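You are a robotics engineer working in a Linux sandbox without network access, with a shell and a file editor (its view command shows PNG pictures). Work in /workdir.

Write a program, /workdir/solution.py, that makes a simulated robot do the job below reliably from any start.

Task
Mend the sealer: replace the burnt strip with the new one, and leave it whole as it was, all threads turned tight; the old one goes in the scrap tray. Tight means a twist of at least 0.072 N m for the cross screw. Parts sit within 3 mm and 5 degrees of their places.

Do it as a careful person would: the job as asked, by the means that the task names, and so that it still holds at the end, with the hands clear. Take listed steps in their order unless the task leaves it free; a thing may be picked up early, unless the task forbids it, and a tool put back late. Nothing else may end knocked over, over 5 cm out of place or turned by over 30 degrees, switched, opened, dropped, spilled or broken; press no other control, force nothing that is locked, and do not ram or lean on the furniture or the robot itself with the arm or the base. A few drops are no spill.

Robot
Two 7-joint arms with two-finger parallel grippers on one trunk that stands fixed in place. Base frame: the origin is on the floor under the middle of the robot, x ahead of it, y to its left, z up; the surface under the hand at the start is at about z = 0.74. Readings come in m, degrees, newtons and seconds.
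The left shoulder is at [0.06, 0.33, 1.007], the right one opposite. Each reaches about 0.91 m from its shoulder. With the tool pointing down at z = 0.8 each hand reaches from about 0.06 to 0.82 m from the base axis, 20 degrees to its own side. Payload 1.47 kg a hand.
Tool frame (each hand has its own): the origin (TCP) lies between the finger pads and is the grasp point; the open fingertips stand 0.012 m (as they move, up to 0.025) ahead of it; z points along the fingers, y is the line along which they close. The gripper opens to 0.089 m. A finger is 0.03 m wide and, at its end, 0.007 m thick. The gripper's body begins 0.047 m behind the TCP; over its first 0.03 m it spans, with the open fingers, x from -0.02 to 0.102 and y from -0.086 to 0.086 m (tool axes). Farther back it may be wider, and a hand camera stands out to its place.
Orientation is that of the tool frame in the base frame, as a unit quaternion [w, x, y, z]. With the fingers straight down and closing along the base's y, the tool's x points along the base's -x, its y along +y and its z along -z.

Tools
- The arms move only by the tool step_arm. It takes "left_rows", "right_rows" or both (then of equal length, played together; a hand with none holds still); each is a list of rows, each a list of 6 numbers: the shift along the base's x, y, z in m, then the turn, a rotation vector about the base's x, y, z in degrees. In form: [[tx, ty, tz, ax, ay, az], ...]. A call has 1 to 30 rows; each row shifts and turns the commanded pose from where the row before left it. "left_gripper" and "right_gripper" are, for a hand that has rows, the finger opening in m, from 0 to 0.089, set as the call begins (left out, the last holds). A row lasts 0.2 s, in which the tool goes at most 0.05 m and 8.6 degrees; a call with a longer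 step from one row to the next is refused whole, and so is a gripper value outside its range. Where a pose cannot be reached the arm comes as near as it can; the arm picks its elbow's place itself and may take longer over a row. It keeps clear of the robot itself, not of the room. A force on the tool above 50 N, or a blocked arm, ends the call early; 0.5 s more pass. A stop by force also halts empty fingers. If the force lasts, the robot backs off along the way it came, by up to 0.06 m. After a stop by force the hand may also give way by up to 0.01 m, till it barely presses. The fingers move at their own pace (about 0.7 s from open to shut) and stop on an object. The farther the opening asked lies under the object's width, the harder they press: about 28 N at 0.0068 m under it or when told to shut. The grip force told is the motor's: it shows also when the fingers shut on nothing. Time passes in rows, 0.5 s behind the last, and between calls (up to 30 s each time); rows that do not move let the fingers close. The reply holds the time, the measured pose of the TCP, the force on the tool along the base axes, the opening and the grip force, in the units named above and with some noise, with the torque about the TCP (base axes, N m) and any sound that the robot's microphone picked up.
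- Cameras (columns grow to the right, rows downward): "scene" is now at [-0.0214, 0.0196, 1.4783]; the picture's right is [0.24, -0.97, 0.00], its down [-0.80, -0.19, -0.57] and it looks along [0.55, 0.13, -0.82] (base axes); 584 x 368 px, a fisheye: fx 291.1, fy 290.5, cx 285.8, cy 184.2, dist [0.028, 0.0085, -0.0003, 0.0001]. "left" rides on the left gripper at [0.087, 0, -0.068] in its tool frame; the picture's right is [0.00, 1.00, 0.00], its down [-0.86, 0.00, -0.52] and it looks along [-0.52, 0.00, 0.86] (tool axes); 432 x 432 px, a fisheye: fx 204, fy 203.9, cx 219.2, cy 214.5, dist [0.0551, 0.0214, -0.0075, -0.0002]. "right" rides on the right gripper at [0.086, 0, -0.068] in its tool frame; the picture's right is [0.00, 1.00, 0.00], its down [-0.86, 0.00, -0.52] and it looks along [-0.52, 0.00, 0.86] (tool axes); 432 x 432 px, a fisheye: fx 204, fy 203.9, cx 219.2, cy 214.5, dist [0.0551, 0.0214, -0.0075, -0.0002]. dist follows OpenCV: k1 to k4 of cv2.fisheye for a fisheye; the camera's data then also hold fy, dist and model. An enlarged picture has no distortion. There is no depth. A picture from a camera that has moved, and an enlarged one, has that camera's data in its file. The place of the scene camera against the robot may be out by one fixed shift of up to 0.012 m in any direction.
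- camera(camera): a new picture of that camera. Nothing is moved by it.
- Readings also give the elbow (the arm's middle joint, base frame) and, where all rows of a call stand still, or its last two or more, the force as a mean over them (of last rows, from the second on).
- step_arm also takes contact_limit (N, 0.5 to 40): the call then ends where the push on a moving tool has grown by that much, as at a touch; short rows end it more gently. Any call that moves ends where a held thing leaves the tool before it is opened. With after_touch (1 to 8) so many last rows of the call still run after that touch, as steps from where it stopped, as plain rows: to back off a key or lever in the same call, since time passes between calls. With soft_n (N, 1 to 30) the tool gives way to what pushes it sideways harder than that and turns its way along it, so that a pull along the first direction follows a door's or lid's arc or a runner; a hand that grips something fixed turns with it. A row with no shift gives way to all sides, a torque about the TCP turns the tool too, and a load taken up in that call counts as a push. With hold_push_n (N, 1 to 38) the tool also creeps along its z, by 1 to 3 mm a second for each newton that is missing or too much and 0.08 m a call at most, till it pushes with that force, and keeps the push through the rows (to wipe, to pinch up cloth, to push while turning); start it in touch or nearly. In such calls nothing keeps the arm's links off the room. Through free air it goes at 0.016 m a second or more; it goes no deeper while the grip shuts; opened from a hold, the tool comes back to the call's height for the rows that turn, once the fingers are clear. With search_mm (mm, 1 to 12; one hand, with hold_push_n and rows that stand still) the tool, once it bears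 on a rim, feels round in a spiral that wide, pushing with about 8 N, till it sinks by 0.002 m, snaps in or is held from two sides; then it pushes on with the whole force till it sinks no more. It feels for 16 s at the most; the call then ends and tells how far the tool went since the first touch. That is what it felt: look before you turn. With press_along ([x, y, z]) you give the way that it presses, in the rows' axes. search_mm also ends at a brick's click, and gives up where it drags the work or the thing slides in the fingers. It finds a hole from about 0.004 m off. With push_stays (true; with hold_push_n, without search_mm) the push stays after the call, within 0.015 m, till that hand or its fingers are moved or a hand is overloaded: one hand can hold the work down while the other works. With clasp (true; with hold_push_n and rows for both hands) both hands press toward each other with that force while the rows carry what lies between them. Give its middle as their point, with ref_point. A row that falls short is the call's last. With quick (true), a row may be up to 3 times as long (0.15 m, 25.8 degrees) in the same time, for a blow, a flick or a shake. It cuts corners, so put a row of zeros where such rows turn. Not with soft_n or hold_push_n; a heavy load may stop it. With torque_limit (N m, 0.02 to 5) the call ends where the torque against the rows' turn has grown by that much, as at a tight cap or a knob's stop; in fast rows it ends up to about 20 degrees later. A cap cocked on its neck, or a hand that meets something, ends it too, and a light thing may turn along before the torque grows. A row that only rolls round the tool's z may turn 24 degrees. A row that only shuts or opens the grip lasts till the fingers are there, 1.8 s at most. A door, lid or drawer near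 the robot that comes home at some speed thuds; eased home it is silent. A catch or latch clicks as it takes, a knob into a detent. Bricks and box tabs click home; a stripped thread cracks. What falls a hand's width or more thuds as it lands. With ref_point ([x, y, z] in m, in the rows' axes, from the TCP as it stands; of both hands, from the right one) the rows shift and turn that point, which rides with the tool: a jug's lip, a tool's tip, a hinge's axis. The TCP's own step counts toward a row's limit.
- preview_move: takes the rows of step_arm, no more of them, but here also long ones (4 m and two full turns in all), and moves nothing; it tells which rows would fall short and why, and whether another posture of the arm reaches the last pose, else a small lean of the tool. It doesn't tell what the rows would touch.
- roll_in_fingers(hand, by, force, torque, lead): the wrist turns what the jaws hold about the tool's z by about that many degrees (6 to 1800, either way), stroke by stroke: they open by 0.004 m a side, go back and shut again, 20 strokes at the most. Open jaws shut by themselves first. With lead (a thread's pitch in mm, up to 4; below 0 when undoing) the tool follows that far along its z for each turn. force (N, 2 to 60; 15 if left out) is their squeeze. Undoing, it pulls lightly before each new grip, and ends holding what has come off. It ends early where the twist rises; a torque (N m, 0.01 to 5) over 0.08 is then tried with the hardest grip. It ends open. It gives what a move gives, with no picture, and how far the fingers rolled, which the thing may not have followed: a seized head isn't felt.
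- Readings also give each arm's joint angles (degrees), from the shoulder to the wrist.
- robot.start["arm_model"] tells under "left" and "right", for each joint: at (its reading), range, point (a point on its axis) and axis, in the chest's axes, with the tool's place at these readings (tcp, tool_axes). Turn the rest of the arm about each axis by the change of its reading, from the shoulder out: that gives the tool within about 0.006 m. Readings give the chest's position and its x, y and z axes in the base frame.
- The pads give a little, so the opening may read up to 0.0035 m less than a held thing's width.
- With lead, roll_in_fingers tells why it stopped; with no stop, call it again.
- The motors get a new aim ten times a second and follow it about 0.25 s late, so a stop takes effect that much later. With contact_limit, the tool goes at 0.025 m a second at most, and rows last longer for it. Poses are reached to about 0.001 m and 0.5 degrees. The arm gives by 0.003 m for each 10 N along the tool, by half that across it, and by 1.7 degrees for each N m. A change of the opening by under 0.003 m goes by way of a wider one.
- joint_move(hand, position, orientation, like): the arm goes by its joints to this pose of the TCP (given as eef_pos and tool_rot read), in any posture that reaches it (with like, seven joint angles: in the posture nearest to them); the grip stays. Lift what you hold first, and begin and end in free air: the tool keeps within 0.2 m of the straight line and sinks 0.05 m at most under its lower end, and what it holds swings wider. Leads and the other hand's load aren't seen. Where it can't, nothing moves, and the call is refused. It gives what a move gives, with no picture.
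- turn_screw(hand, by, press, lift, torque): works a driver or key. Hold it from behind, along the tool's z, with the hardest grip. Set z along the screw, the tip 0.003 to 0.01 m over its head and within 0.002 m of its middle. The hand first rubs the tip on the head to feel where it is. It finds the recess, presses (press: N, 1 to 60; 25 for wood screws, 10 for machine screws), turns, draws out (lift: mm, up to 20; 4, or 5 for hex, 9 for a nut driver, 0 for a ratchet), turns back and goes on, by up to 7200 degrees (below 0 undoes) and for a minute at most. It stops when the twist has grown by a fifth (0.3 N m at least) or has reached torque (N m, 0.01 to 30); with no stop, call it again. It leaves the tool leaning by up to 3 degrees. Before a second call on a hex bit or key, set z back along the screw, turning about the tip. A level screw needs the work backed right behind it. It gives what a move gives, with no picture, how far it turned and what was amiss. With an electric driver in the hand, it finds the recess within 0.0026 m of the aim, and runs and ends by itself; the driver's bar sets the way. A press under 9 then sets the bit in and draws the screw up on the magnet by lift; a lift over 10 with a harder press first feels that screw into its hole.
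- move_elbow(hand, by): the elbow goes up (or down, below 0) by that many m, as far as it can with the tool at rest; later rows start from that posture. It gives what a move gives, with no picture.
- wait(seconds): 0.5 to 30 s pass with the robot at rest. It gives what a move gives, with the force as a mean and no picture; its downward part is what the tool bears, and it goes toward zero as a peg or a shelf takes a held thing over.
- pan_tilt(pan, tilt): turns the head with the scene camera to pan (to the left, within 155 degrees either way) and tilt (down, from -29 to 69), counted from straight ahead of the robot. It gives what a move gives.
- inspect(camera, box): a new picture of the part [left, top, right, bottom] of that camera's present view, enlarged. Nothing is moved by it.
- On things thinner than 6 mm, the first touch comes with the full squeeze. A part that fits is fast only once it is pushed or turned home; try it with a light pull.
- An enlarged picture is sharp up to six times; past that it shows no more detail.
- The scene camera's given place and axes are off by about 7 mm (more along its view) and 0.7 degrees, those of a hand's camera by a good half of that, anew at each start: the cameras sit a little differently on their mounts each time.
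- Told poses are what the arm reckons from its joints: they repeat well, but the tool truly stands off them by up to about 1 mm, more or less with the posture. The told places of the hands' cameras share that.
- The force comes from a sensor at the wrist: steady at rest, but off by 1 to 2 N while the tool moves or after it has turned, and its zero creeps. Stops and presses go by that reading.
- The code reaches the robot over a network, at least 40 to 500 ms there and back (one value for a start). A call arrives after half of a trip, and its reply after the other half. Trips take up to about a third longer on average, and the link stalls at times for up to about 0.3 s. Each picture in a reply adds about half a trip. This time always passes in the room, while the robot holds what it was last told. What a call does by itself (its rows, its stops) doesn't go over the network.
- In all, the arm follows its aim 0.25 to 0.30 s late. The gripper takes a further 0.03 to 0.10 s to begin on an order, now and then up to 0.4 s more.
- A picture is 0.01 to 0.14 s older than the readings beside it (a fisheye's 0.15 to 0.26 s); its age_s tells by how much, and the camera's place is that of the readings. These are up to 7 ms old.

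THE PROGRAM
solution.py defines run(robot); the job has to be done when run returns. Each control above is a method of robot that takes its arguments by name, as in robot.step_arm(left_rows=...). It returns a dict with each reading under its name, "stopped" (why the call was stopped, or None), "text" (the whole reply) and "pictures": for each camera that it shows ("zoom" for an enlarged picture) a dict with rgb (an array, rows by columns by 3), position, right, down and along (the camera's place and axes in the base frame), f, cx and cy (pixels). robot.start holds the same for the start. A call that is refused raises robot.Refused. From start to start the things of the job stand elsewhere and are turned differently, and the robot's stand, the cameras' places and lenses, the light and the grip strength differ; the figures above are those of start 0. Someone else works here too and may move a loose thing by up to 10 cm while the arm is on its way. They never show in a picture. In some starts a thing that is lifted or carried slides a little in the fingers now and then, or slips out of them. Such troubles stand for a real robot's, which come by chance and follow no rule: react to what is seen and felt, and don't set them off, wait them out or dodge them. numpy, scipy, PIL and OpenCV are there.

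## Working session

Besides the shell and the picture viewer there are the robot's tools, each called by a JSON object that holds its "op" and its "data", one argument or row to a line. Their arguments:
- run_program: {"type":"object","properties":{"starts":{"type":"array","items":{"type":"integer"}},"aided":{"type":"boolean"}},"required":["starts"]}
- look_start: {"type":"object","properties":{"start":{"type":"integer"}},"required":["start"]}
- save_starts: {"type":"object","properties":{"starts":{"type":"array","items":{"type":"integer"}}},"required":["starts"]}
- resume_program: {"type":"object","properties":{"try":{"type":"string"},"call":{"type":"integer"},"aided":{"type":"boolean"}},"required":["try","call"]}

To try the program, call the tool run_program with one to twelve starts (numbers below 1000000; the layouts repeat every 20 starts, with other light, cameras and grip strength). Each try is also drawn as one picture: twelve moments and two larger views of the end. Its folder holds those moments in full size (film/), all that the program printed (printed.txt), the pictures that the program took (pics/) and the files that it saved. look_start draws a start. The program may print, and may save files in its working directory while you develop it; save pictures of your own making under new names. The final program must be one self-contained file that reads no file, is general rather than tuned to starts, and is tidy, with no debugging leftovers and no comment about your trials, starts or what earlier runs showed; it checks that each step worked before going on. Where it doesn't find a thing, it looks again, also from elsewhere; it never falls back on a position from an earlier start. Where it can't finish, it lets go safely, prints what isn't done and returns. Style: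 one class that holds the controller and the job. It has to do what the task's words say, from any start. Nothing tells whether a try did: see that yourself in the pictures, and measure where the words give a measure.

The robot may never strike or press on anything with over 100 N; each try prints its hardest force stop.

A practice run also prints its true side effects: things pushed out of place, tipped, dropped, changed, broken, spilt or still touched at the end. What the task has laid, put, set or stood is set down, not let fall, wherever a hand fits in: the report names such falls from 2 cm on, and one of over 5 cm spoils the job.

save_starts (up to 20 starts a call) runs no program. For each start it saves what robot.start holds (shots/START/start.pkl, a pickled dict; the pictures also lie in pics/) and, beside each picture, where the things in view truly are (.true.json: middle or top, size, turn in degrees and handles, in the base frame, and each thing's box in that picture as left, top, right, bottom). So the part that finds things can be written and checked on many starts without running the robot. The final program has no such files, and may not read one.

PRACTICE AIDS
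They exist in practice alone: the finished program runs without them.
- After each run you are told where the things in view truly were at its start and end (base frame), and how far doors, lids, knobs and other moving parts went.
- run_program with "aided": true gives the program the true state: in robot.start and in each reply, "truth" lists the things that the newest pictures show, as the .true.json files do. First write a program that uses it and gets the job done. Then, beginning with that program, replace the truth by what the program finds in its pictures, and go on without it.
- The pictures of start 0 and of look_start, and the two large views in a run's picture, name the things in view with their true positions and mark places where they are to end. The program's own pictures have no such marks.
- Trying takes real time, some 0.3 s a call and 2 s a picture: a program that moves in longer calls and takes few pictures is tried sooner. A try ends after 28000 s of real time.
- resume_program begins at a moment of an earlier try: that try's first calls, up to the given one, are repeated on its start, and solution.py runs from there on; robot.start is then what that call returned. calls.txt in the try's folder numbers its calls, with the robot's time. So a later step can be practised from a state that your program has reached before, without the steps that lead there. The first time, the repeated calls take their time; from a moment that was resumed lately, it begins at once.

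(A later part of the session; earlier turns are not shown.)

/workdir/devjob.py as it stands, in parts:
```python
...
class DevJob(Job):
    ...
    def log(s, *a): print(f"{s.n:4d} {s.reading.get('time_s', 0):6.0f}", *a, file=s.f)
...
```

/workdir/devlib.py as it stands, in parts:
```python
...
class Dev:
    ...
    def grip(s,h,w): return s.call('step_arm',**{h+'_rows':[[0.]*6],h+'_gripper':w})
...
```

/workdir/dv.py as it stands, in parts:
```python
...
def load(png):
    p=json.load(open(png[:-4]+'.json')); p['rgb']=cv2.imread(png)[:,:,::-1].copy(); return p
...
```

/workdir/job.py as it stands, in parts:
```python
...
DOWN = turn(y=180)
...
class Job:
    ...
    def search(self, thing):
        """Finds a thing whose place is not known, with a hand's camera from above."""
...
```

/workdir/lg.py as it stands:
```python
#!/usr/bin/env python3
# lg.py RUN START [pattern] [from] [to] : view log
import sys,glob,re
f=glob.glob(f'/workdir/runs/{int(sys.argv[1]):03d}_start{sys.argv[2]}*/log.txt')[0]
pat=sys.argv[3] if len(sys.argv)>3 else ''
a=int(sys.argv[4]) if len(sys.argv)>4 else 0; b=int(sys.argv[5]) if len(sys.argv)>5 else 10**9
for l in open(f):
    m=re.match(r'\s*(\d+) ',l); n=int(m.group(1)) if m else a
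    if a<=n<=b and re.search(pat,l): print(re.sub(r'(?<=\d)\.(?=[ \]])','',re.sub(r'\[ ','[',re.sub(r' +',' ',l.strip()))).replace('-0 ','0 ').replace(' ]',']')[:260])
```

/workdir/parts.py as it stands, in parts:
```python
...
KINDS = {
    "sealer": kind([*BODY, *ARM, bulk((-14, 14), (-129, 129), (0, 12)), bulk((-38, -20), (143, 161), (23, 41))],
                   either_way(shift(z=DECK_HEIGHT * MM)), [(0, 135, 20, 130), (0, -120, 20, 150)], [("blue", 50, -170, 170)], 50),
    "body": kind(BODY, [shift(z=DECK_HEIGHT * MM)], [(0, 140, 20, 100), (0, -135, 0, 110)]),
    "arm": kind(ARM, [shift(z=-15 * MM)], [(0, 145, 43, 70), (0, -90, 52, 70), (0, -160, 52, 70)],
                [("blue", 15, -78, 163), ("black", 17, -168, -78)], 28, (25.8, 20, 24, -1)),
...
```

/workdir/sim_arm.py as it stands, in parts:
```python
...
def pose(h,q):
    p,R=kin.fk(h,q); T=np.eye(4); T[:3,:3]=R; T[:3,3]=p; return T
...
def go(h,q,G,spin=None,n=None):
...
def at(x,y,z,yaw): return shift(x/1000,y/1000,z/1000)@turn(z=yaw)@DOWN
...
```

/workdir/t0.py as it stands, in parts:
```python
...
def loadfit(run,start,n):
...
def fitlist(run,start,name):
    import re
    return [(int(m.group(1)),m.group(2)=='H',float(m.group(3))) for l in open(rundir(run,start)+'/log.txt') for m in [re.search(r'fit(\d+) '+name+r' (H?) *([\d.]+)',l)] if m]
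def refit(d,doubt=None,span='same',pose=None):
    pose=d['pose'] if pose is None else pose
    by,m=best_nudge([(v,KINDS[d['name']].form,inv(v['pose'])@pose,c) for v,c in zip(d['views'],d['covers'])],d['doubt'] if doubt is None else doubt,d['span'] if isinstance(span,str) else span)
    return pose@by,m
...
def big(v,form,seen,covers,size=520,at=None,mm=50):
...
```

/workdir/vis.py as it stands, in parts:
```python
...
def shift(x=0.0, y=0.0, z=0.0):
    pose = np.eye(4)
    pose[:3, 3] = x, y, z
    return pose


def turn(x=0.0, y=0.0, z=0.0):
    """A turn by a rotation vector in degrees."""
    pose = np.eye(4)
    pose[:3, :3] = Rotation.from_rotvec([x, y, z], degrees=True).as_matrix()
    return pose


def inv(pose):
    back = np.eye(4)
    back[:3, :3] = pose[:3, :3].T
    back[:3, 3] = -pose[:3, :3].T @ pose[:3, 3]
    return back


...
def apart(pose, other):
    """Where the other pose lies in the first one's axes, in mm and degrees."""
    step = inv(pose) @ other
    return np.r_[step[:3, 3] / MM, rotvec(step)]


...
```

View /workdir/start0/pics/000_scene.png

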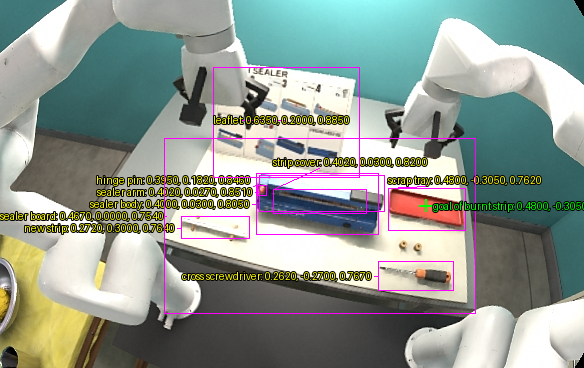

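```bash
cd /workdir && cp job.py job_v4.py && cp parts.py parts_v4.py && cp vis.py vis_v4.py && cat > /tmp/ik1.py <<'EOF'
__name__='x'
exec(open('/workdir/sim_arm.py').read())
import pickle
st=pickle.load(open('/workdir/shots/0/start.pkl','rb'))
print(np.array(st['arm_model']['right']['range']))
q0={'right':[25,-46,-40,131,-27,88,-94],'left':[25,-46,-40,131,-27,88,-94]}
for bx,by in ((402,-20),(402,130),(452,80),(502,-20)):
    for hy in (-260,-305):
        q,_=go('right',q0['right'],at(bx-61,by+hy,900,-90))
        G=shift((bx-61)/1000,(by+hy-22)/1000,0.80)@turn(x=80)@turn(z=-90)@DOWN
        q2,Q=go('right',q,G)
        print(bx,by,hy,q.round(),q2.round(),np.abs(apart(G,pose('right',q2))).max().round(1), G[:3,2].round(2),G[:3,0].round(2))
print('meeting')
for h,s in (('left',1),('right',-1)):
    for bx in (402,502):
        for ang in (0,180):
            G=shift(bx/1000+.02,-.02,.95)@turn(x=-45*s)@turn(z=ang)@DOWN
            q,_=go(h,q0[h],at(bx,100*s,950,90*s))
            q,_=go(h,q,at(bx,100*s,950,ang+(1*s if ang==0 else -1*s)))
            q2,Q=go(h,q,G); print(h,bx,ang,q2.round(),np.abs(apart(G,pose(h,q2))).max().round(1))
EOF
python3 /tmp/ik1.py; for s in 121 122 129 135 126 124; do ./lg.py 34 $s 'RELEASED (cover|new strip|.* screw)' | cut -c1-110; done; grep -h "not to be seen\|cannot be made" runs/034_start*/log.txt | sed 's/^ *[0-9]* *[0-9]* //' | sort | uniq -c
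```

```text
[[-175.  175.]
 [-116.  118.]
 [-175.  175.]
 [  -3.  181.]
 [-175.  175.]
 [ -95.  178.]
 [-175.  175.]]
402 -20 -260 [ 36. -36. -26. 158. -18.  57. -65.] [  72.  -64. -121.  143.    5.   60. -129.] 0.0 [ 0.    0.98 -0.17] [-0.    0.17  0.98]
402 -20 -305 [ 33. -39. -31. 158. -23.  59. -70.] [  69.  -66. -120.  137.    1.   67. -127.] 0.0 [ 0.    0.98 -0.17] [-0.    0.17  0.98]
402 130 -260 [ 46. -20. -11. 148.  -5.  51. -51.] [  97.  -57. -118.  155.   41.   37. -151.] 0.0 [ 0.    0.98 -0.17] [-0.    0.17  0.98]
402 130 -305 [ 44. -25. -15. 152.  -8.  53. -55.] [  87.  -60. -119.  154.   24.   42. -141.] 0.0 [ 0.    0.98 -0.17] [-0.    0.17  0.98]
452 80 -260 [ 46. -16. -21. 144.  -8.  51. -60.] [ 106.  -48. -127.  143.   45.   54. -153.] 0.0 [ 0.    0.98 -0.17] [-0.    0.17  0.98]
452 80 -305 [ 44. -21. -26. 147. -11.  52. -63.] [  93.  -55. -123.  141.   28.   54. -142.] 0.0 [ 0.    0.98 -0.17] [-0.    0.17  0.98]
502 -20 -260 [ 46. -14. -37. 140. -11.  51. -74.] [  10.   49.  -42.  120.   75.  115. -171.] 0.0 [ 0.    0.98 -0.17] [-0.    0.17  0.98]
502 -20 -305 [ 45. -16. -43. 141. -14.  52. -78.] [  94.  -61. -127.  121.   19.   69. -134.] 0.0 [ 0.    0.98 -0.17] [-0.    0.17  0.98]
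meeting
left 402 0 [  67.   -4.  -33.  134.   62.   39. -194.] 0.0
left 402 180 [ 49.  -4. -16. 134.  63.  40. -14.] 0.0
left 502 0 [  37.   12.  -12.  115.   62.   50. -195.] 0.0
left 502 180 [ 46.  13. -22. 115.  64.  51. -16.] 0.0
right 402 0 [  68.   -9.  -38.  138.   57.   40. -194.] 0.0
right 402 180 [ 49.  -8. -20. 138.  60.  43. -16.] 0.0
right 502 0 [  36.   10.  -16.  118.   61.   53. -198.] 0.0
right 502 180 [ 45.  10. -25. 118.  62.  54. -19.] 0.0
236 360 RELEASED new strip [-0.43 -1.22 0 0 0 -0.17]
493 1198 RELEASED right screw [0.41 -1.17 0 0 0 -0.03]
527 1249 RELEASED left screw [0.86 0.41 0 0 0 0]
569 1302 RELEASED cover [-0.2 -0.18 0 0 0 -0.19]
664 1422 RELEASED new strip [-0.24 0.55 0 0 0 0.13]
713 1483 RELEASED cover [0.55 0.19 0 0 0 -0.02]
762 1549 RELEASED left screw [0.31 0.22 0 0 0 0]
798 1598 RELEASED right screw [0.17 0.39 0 0 0 0.04]
233 309 RELEASED new strip [-0.6 -0.14 0 0 0 -0.2]
491 1062 RELEASED right screw [0.2 -0.02 0 0 0 -0.02]
548 1182 RELEASED right screw [0.23 -0.01 0 0 0 -0.1]
619 1338 RELEASED right screw [0.14 0.42 0 0 0 0]
655 1378 RELEASED left screw [0.07 0.45 0 0 0 -0.02]
776 1633 RELEASED left screw [0.22 -0.8 0 0 0 -0.03]
818 1680 RELEASED cover [0.5 0.46 0 0 0 -0.42]
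912 1780 RELEASED new strip [0.63 0.64 0 0 0 -0.01]
968 1836 RELEASED cover [0.78 0.9 0 0 0 -0.14]
1007 1892 RELEASED left screw [0.12 -0.01 0 0 0 -0.01]
1042 1931 RELEASED right screw [0.16 0.36 0 0 0 -0.04]
238 296 RELEASED new strip [0.79 -1.33 0 0 0 0]
474 1077 RELEASED right screw [-0.01 0.49 0 0 0 0]
545 1212 RELEASED right screw [0.5 0.39 0 0 0 -0.02]
579 1255 RELEASED left screw [0.93 0.25 0 0 0 0]
621 1298 RELEASED cover [0.49 -0.35 0 0 0 -0.14]
716 1391 RELEASED new strip [0.26 0.12 0 0 0 -0.1]
781 1451 RELEASED cover [0.33 -0.2 0 0 0 0.06]
820 1504 RELEASED left screw [-0.12 0.2 0 0 0 -0.02]
855 1542 RELEASED right screw [0.05 0.23 0 0 0 0]
244 386 RELEASED new strip [1.75 0.9 0 0 0 0.12]
608 1712 RELEASED right screw [0.67 0.15 0 0 0 -0.01]
642 1766 RELEASED left screw [-0.29 0.22 0 0 0 0]
684 1822 RELEASED cover [0.24 -0.63 0 0 0 -0.11]
779 1947 RELEASED new strip [-0.29 -0.17 0 0 0 0.11]
828 2007 RELEASED cover [-0.17 -0.66 0 0 0 -0.08]
909 2156 RELEASED left screw [0.74 4.98 0 0 0 0.01]
235 349 RELEASED new strip [1.17 0.57 0 0 0 -0.16]
584 1506 RELEASED right screw [1.06 0.33 0 0 0 -0.01]
603 1532 RELEASED left screw [0.08 0.38 0 0 0 0.03]
663 1707 RELEASED left screw [0.16 -0.02 0 0 0 0]
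235 323 RELEASED new strip [0.56 0.51 0 0 0 0.03]
470 1066 RELEASED right screw [-0.03 -0.32 0 0 0 -0.01]
489 1090 RELEASED left screw [0.23 0.33 0 0 0 0.05]
561 1251 RELEASED left screw [-0.24 -0.48 0 0 0 -0.01]
603 1300 RELEASED cover [0.56 -0.9 0 0 0 0.15]
697 1407 RELEASED new strip [0.3 -0.75 0 0 0 0]
747 1458 RELEASED cover [0.5 0.07 0 0 0 -0.02]
785 1506 RELEASED left screw [0.19 -0.22 0 0 0 0.04]
820 1548 RELEASED right screw [-0.04 0.37 0 0 0 -0.05]
      1 TROUBLE the driver cannot be made out
```

```bash
cd /workdir && cat > /tmp/df.py <<'EOF'
exec(open('/workdir/t0.py').read())
import random
random.seed(1)
items=[(s,n,m) for s in (120,121,122,123,124,125,126,127,128,129,133,135) for n,h,m in fitlist(34,s,'driver') if h and 0.72<=m<0.9]
print(len(items))
random.shuffle(items)
for s,n,m in items[:26]:
    d=loadfit(34,s,n)
    T=d['tool'][d['hand']]; grip=inv(d['pose'])@T
    axes=np.abs(grip[:3,:3]).argmax(1); order=np.r_[axes,axes+3]
    doubt,span=np.take(d['doubt'],order),np.take(d['span'],order)
    SURE=0.9
    t=time.time(); p,m2=refit(d,doubt,span)
    tip=lambda p:(inv(T)@p@shift(y=.1525))[:3,3]*1000
    print(s,n,d['hand'],round(m,2),round(m2,2),tip(d['result']),tip(p)-tip(d['result']),round(time.time()-t,1))
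EOF
python3 /tmp/df.py
```

```text
87
129 214 left 0.85 0.86 [ -8.92  -2.85 158.83] [-0.06  0.15  0.03] 1.1
135 89 left 0.81 0.98 [  1.08   0.76 157.27] [-3.31 -0.08 -0.11] 0.8
124 64 left 0.78 0.96 [ -0.81   0.42 157.35] [-3.17 -0.04 -0.1 ] 0.9
126 113 left 0.8 0.97 [  2.39   0.35 157.26] [-3.23  0.07 -0.01] 0.8
135 83 left 0.79 0.98 [  0.97   0.61 157.2 ] [-3.32 -0.04 -0.1 ] 0.8
120 67 left 0.79 0.99 [ -1.     0.47 157.6 ] [-3.45  0.06 -0.07] 0.8
126 64 left 0.79 0.98 [  1.92   0.55 157.09] [-2.96 -0.08 -0.09] 0.8
135 104 left 0.81 0.94 [  0.17   0.85 157.09] [-3.37 -0.08 -0.1 ] 0.8
124 61 left 0.79 0.96 [ -0.28   0.29 157.15] [-3.3  -0.07 -0.07] 0.8
129 205 left 0.82 0.83 [ -5.19   2.47 181.6 ] [-0.47 -0.28  0.1 ] 1.1
129 58 left 0.81 0.99 [  0.31   0.07 156.94] [-3.49  0.06 -0.16] 0.8
135 98 left 0.78 0.98 [  0.71   0.89 157.35] [-3.32 -0.06 -0.1 ] 0.8
120 70 left 0.8 0.99 [ -2.84   0.32 157.38] [-3.37  0.07 -0.11] 0.8
129 256 left 0.86 0.87 [ -6.61  -0.3  156.71] [ 0.02  0.01 -0.12] 1.1
122 76 left 0.77 0.98 [  3.35   0.51 158.03] [-3.44  0.08 -0.08] 0.9
129 241 left 0.86 0.87 [ -4.91  -0.13 156.69] [ 0.05  0.01 -0.14] 1.1
135 65 left 0.79 0.97 [  0.31   0.69 157.29] [-3.23 -0.05 -0.14] 0.9
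129 220 left 0.87 0.88 [  3.63  -0.39 158.2 ] [ 0.02  0.01 -0.12] 1.1
125 61 left 0.82 0.97 [ -3.19   0.49 157.76] [-2.83 -0.06 -0.22] 0.8
127 61 left 0.82 0.99 [  0.11   0.58 156.8 ] [-2.89 -0.07 -0.13] 0.8
129 238 left 0.86 0.88 [ -4.64  -0.15 156.78] [ 0.04 -0.   -0.12] 1.1
135 74 left 0.81 0.97 [  1.02   0.72 157.28] [-3.27 -0.07 -0.12] 0.8
126 79 left 0.78 0.98 [  2.87   0.48 157.02] [-3.06 -0.06 -0.07] 0.9
135 92 left 0.82 0.97 [  1.15   0.76 157.09] [-3.37 -0.1  -0.16] 0.8
129 247 left 0.87 0.88 [ -6.04  -0.08 156.81] [ 0.03  0.   -0.14] 1.1
135 71 left 0.77 0.98 [  2.15   0.4  157.08] [-3.31 -0.05 -0.08] 0.9
```

```bash
cd /workdir && cat > /tmp/df2.py <<'EOF'
exec(open('/workdir/t0.py').read())
ds=[loadfit(34,129,n) for n in (241,256,220)]+[loadfit(34,129,58)]
SURE=0.9
ims=[]
for d in ds:
    T=d['tool'][d['hand']]; grip=inv(d['pose'])@T
    axes=np.abs(grip[:3,:3]).argmax(1); order=np.r_[axes,axes+3]
    p,m=refit(d,np.take(d['doubt'],order),np.take(d['span'],order))
    form=KINDS['driver'].form
    row=[]
    for k,at,mm in ((-2,(0,35,0),90),(-1,(0,135,0),50)):
        v,c=d['views'][k],d['covers'][k]
        row.append(big(v,form,inv(v['pose'])@p,c,380,at,mm))
    ims.append(np.vstack(row))
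cv2.imwrite('/tmp/o.png',np.hstack(ims))
EOF
python3 /tmp/df2.py; ./lg.py 34 129 'DRIVER|HEIGHT|  turn |STEP' 860 1300 | cut -c1-170 | head -70
```

```text
865 1561 DRIVER True tip [-1.8 0.2 156.9] lean [-0.4 0.1] w 28.7
871 1565 HEIGHT left screw 4.7 threaded None
874 1632 turn {'stopped': 'the bit has found no recess', 'time_s': 1631.7, 'turned': 0.0}
883 1647 DRIVER True tip [-2.3 0 156.8] lean [-0.6 0] w 28.7
889 1651 HEIGHT left screw 4.7 threaded None
892 1718 turn {'stopped': 'the bit has found no recess', 'time_s': 1717.7, 'turned': 0.0}
901 1733 DRIVER True tip [-3.1 -0.1 156.9] lean [-0.9 0] w 28.7
907 1737 HEIGHT left screw 4.6 threaded None
910 1804 turn {'stopped': 'the bit has found no recess', 'time_s': 1803.7, 'turned': 0.0}
920 1820 DRIVER True tip [-4.2 0 157] lean [-1.3 0.1] w 28.7
926 1824 HEIGHT left screw 4.7 threaded None
929 1891 turn {'stopped': 'the bit has found no recess', 'time_s': 1891.4, 'turned': 0.0}
940 1909 DRIVER True tip [-4.6 0.2 156.8] lean [-1.5 0.1] w 28.7
946 1913 HEIGHT left screw 4.9 threaded None
949 1980 turn {'stopped': 'the bit has found no recess', 'time_s': 1979.5, 'turned': 0.0}
958 1994 DRIVER True tip [-5.3 0 156.8] lean [-1.7 0] w 28.7
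964 1998 HEIGHT left screw 4.6 threaded None
967 2065 turn {'stopped': 'the bit has found no recess', 'time_s': 2064.9, 'turned': 0.0}
976 2079 DRIVER True tip [-1.8 -0.2 157.1] lean [-0.6 -0.1] w 28.7
982 2083 HEIGHT left screw 4.7 threaded None
985 2147 turn {'stopped': None, 'time_s': 2147.3, 'turned': 111.0}
995 2164 DRIVER True tip [-2.4 -0.2 156.8] lean [-0.9 0] w 28.7
1001 2168 HEIGHT left screw 4.8 threaded None
1004 2230 turn {'stopped': None, 'time_s': 2230.1, 'turned': 111.0}
1014 2246 DRIVER True tip [-3.2 -0.1 156.9] lean [-1.2 0] w 28.7
1020 2250 HEIGHT left screw 4.9 threaded None
1023 2317 turn {'stopped': 'the bit has found no recess', 'time_s': 2317.4, 'turned': 0.0}
1032 2332 DRIVER True tip [-4 -0.3 157] lean [-1.5 -0.1] w 28.7
1038 2336 HEIGHT left screw 5.0 threaded None
1041 2403 turn {'stopped': 'the bit has found no recess', 'time_s': 2403.2, 'turned': 0.0}
1051 2420 DRIVER True tip [-4.4 0 156.9] lean [-1.6 0] w 28.7
1057 2424 HEIGHT left screw 4.6 threaded None
1060 2490 turn {'stopped': 'the bit has found no recess', 'time_s': 2490.5, 'turned': 0.0}
1070 2507 DRIVER True tip [-5 0.2 157.1] lean [-1.8 0.1] w 28.7
1076 2512 HEIGHT left screw 4.7 threaded None
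1079 2579 turn {'stopped': 'the bit has found no recess', 'time_s': 2578.6, 'turned': 0.0}
1089 2594 DRIVER True tip [-5.5 0.3 156.8] lean [-2 0.1] w 28.7
1095 2599 HEIGHT left screw 4.8 threaded None
1098 2666 turn {'stopped': 'the bit has found no recess', 'time_s': 2665.8, 'turned': 0.0}
1107 2678 DRIVER True tip [-5.2 2.5 181.6] lean [-1.6 0.9] w 29.0
1113 2683 HEIGHT left screw 5.0 threaded None
1116 2762 turn {'stopped': 'the bit has left its recess', 'time_s': 2761.8, 'turned': 34.0}
1125 2774 DRIVER False tip [-16.8 1.1 178.8] lean [-6.4 0.2] w 29.0
1132 2782 DRIVER False tip [-17.2 1.1 179.6] lean [-6.5 0.2] w 29.0
1166 2851 DRIVER True tip [-4.2 -5.6 158.9] lean [-0.2 -2.4] w 33.6
1171 2855 HEIGHT left screw 4.9 threaded None
1174 2925 turn {'stopped': None, 'time_s': 2924.8, 'turned': 664.0}
1183 2937 DRIVER True tip [-8.9 -2.9 158.8] lean [-2.2 -1.2] w 33.3
1189 2942 HEIGHT left screw 3.2 threaded None
1192 2987 turn {'stopped': 'the bit has found no recess', 'time_s': 2986.6, 'turned': 241.0}
1201 3000 DRIVER True tip [-3.4 0.3 158.5] lean [-0.3 0.1] w 32.9
1207 3004 HEIGHT left screw 2.5 threaded None
1210 3066 turn {'stopped': 'the bit has left its recess', 'time_s': 3066.3, 'turned': 44.0}
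1219 3077 DRIVER True tip [3.6 -0.4 158.2] lean [2.1 -0.1] w 32.9
1225 3081 HEIGHT left screw 2.4 threaded None
1228 3148 turn {'stopped': 'the bit has found no recess', 'time_s': 3148.1, 'turned': 0.0}
1238 3166 DRIVER True tip [5.6 -0.8 158.2] lean [2.8 -0.3] w 32.9
1244 3170 HEIGHT left screw 2.4 threaded None
1247 3193 turn {'stopped': 'the bit has slid off the head', 'time_s': 3192.8, 'turned': 0.0}
1257 3211 DRIVER True tip [1.6 -0.7 158.4] lean [1.4 -0.2] w 32.9
1263 3216 HEIGHT left screw 2.5 threaded None
1266 3263 turn {'stopped': 'the bit has left its recess', 'time_s': 3262.8, 'turned': 173.0}
1276 3276 DRIVER True tip [-3.8 -0.1 156.6] lean [-0.2 0.1] w 32.9
1282 3280 HEIGHT left screw 2.4 threaded None
1285 3347 turn {'stopped': 'the bit has found no recess', 'time_s': 3346.9, 'turned': 0.0}
1294 3360 DRIVER True tip [-3.6 0.1 156.7] lean [0 0.1] w 32.9
1300 3364 HEIGHT left screw 2.0 threaded None
```

View /tmp/o.png

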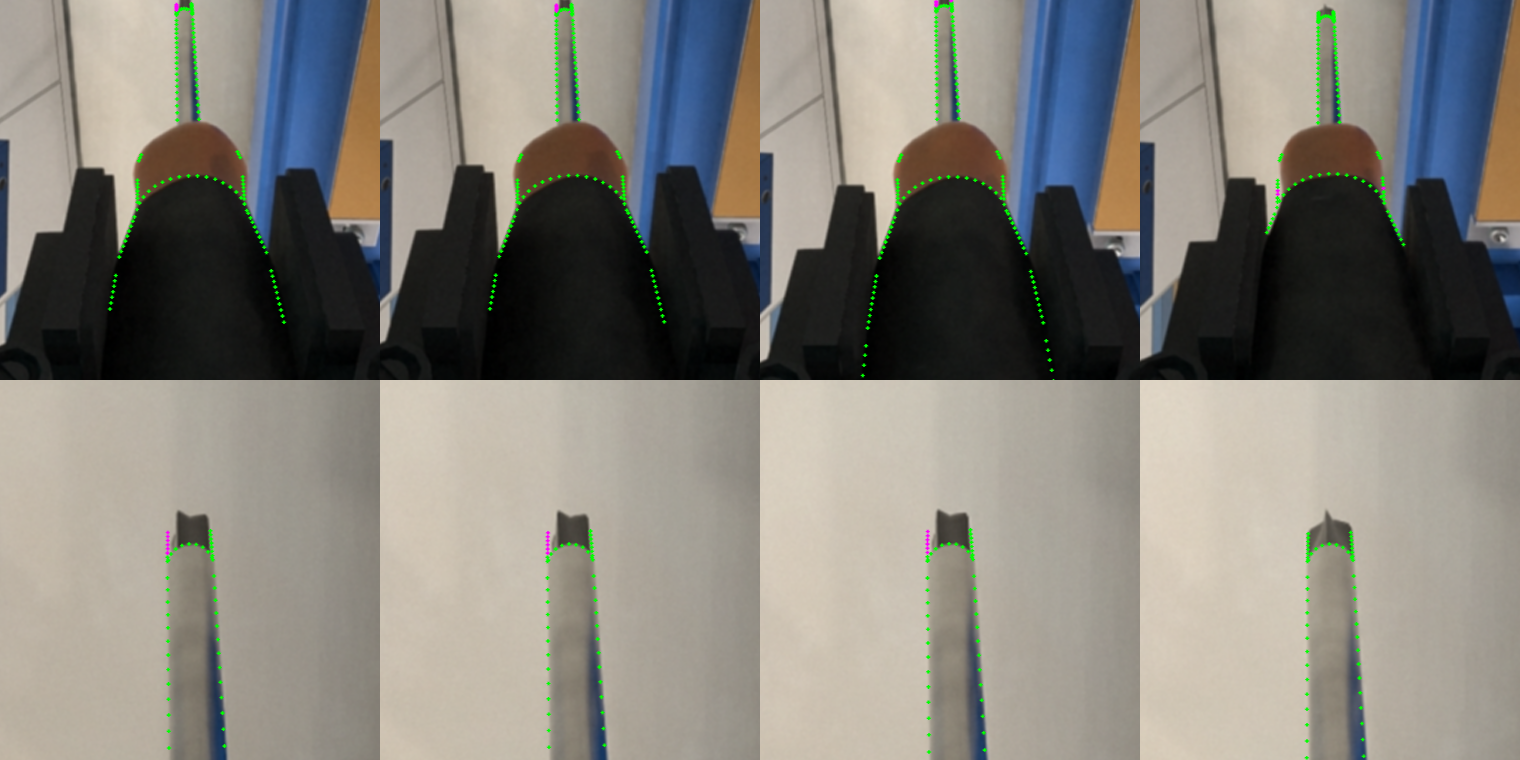

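```bash
cd /workdir && cat > /tmp/ws.py <<'EOF'
import glob,re,collections
C=collections.defaultdict(collections.Counter)
for f in sorted(glob.glob('/workdir/runs/03[1-4]_start*/log.txt')):
    w=None;mark=None;ws=[]
    for l in open(f):
        m=re.search(r'fit\d+ driver H ([\d.]+)',l)
        if m: mark=float(m.group(1))
        m=re.search(r'DRIVER .* w ([\d.]+)',l)
        if m: w=float(m.group(1)); ws.append(round(w))
        m=re.search(r"turn \{'stopped': (.*?), 'time_s.*'turned': ([-\d.]+)",l)
        if m and w:
            why=m.group(1); t=abs(float(m.group(2)))
            bad=('recess' in why or 'slid' in why or 'grip' in why)
            C[('corner' if w>31 else 'flat', 'fit>.84' if mark>.84 else 'fit low')]['bad' if bad else 'ok']+=1
    print(f.split('/')[-2],[x for i,x in enumerate(ws) if i==0 or x!=ws[i-1]])
for k,v in C.items(): print(k,dict(v))
EOF
python3 /tmp/ws.py
cat > /tmp/ik2.py <<'EOF'
__name__='x'
exec(open('/workdir/sim_arm.py').read())
q0=[25,-46,-40,131,-27,88,-94]
h,s='left',1
for roll in (0,15,25,45,65,75,90):
  for yaw in (0,25):
    for bx in (402,502):
        out=[]
        for ang in ((0,180) if roll<=45 else (180,)):
            y=yaw if roll<=45 else -yaw
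            G=shift(bx/1000+.02,-.02,.97)@turn(z=y)@turn(x=-roll*s)@turn(z=ang)@DOWN
            q,_=go(h,q0,at(bx,200*s,1000,90*s))
            q2,Q=go(h,q,G); out.append(q2.round())
        print(roll,yaw,bx,*out)
EOF
python3 /tmp/ik2.py
```

```text
031_start100 []
031_start101 []
031_start110 []
031_start115 []
032_start100 []
032_start101 [29]
032_start102 []
032_start103 []
032_start107 [29]
032_start113 []
032_start115 []
032_start55 []
033_start100 [29]
033_start101 [29]
033_start102 [29]
033_start103 [29]
033_start104 [29]
033_start107 [29]
033_start113 [29]
033_start115 [29]
034_start120 [29, 30, 29]
034_start121 [29]
034_start122 [30, 29, 31]
034_start123 [29]
034_start124 [29]
034_start125 [29]
034_start126 [29, 30, 29]
034_start127 [29]
034_start128 [29]
034_start129 [29, 34, 33, 32]
034_start133 [29]
034_start135 [29]
('flat', 'fit>.84') {'ok': 85, 'bad': 18}
('flat', 'fit low') {'ok': 57, 'bad': 9}
('corner', 'fit>.84') {'ok': 17, 'bad': 8}
('corner', 'fit low') {'ok': 1, 'bad': 1}
0 0 402 [  59.    7.  -16.  109.    2.   65. -137.] [ 46.   6.  -2. 109.   0.  65.  44.]
0 0 502 [  51.   22.  -16.   89.    6.   70. -147.] [ 58.  23. -26.  89.  11.  71.  30.]
0 25 402 [  57.    7.  -14.  109.    2.   65. -112.] [ 44.   6.  -0. 109.   0.  65.  69.]
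0 25 502 [  52.   22.  -18.   89.    7.   70. -122.] [ 60.  23. -28.  88.  11.  71.  55.]
15 0 402 [  64.   -0.  -24.  120.   15.   52. -148.] [ 45.  -0.  -5. 120.  15.  52.  32.]
15 0 502 [  50.   16.  -19.  100.   21.   59. -158.] [ 57.  17. -27. 100.  24.  59.  20.]
15 25 402 [  61.   -3.  -19.  124.    7.   45. -117.] [ 42.  -3.   0. 124.   8.  45.  62.]
15 25 502 [  53.   12.  -20.  106.   15.   50. -129.] [ 59.  13. -27. 106.  18.  51.  49.]
25 0 402 [  71.   -4.  -33.  126.   25.   44. -158.] [ 46.  -3.  -8. 126.  28.  45.  20.]
25 0 502 [  50.   13.  -22.  106.   33.   54. -169.] [ 55.  14. -27. 106.  35.  54.  10.]
25 25 402 [  66.   -8.  -24.  133.   12.   32. -123.] [ 41.  -7.   1. 133.  18.  33.  53.]
25 25 502 [  54.    8.  -21.  115.   25.   38. -139.] [ 58.   8. -25. 115.  26.  39.  41.]
45 0 402 [ 109.  -22.  -71.  136.   35.   28. -174.] [ 49.  -6. -15. 133.  60.  41. -10.]
45 0 502 [  54.   12.  -30.  114.   63.   54. -194.] [ 50.  12. -26. 114.  62.  53. -14.]
45 25 402 [ 101.  -21.  -58.  148.   19.    2. -135.] [ 52. -11.  -7. 142.  67.  14.   9.]
45 25 502 [  65.    4.  -31.  125.   68.   25. -177.] [ 56.   4. -22. 125.  67.  24.   3.]
65 0 402 [ 49.  -3. -23. 137.  88.  54. -38.]
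65 0 502 [ 43.  14. -26. 118.  86.  64. -35.]
65 25 402 [ 42.  13. -24. 119.  71.  82. -41.]
65 25 502 [ 34.  30. -24.  95.  73.  92. -37.]
75 0 402 [ 48.   1. -26. 139.  97.  65. -48.]
75 0 502 [ 40.  17. -25. 120.  95.  73. -43.]
75 25 402 [ 39.  17. -25. 119.  78.  91. -47.]
75 25 502 [ 30.  34. -22.  95.  80.  98. -41.]
90 0 402 [ 45.  10. -28. 140. 107.  85. -59.]
90 0 502 [ 33.  24. -21. 121. 106.  88. -52.]
90 25 402 [ 35.  26. -23. 118.  87. 105. -53.]
90 25 502 [ 24.  40. -17.  94.  88. 108. -45.]
```

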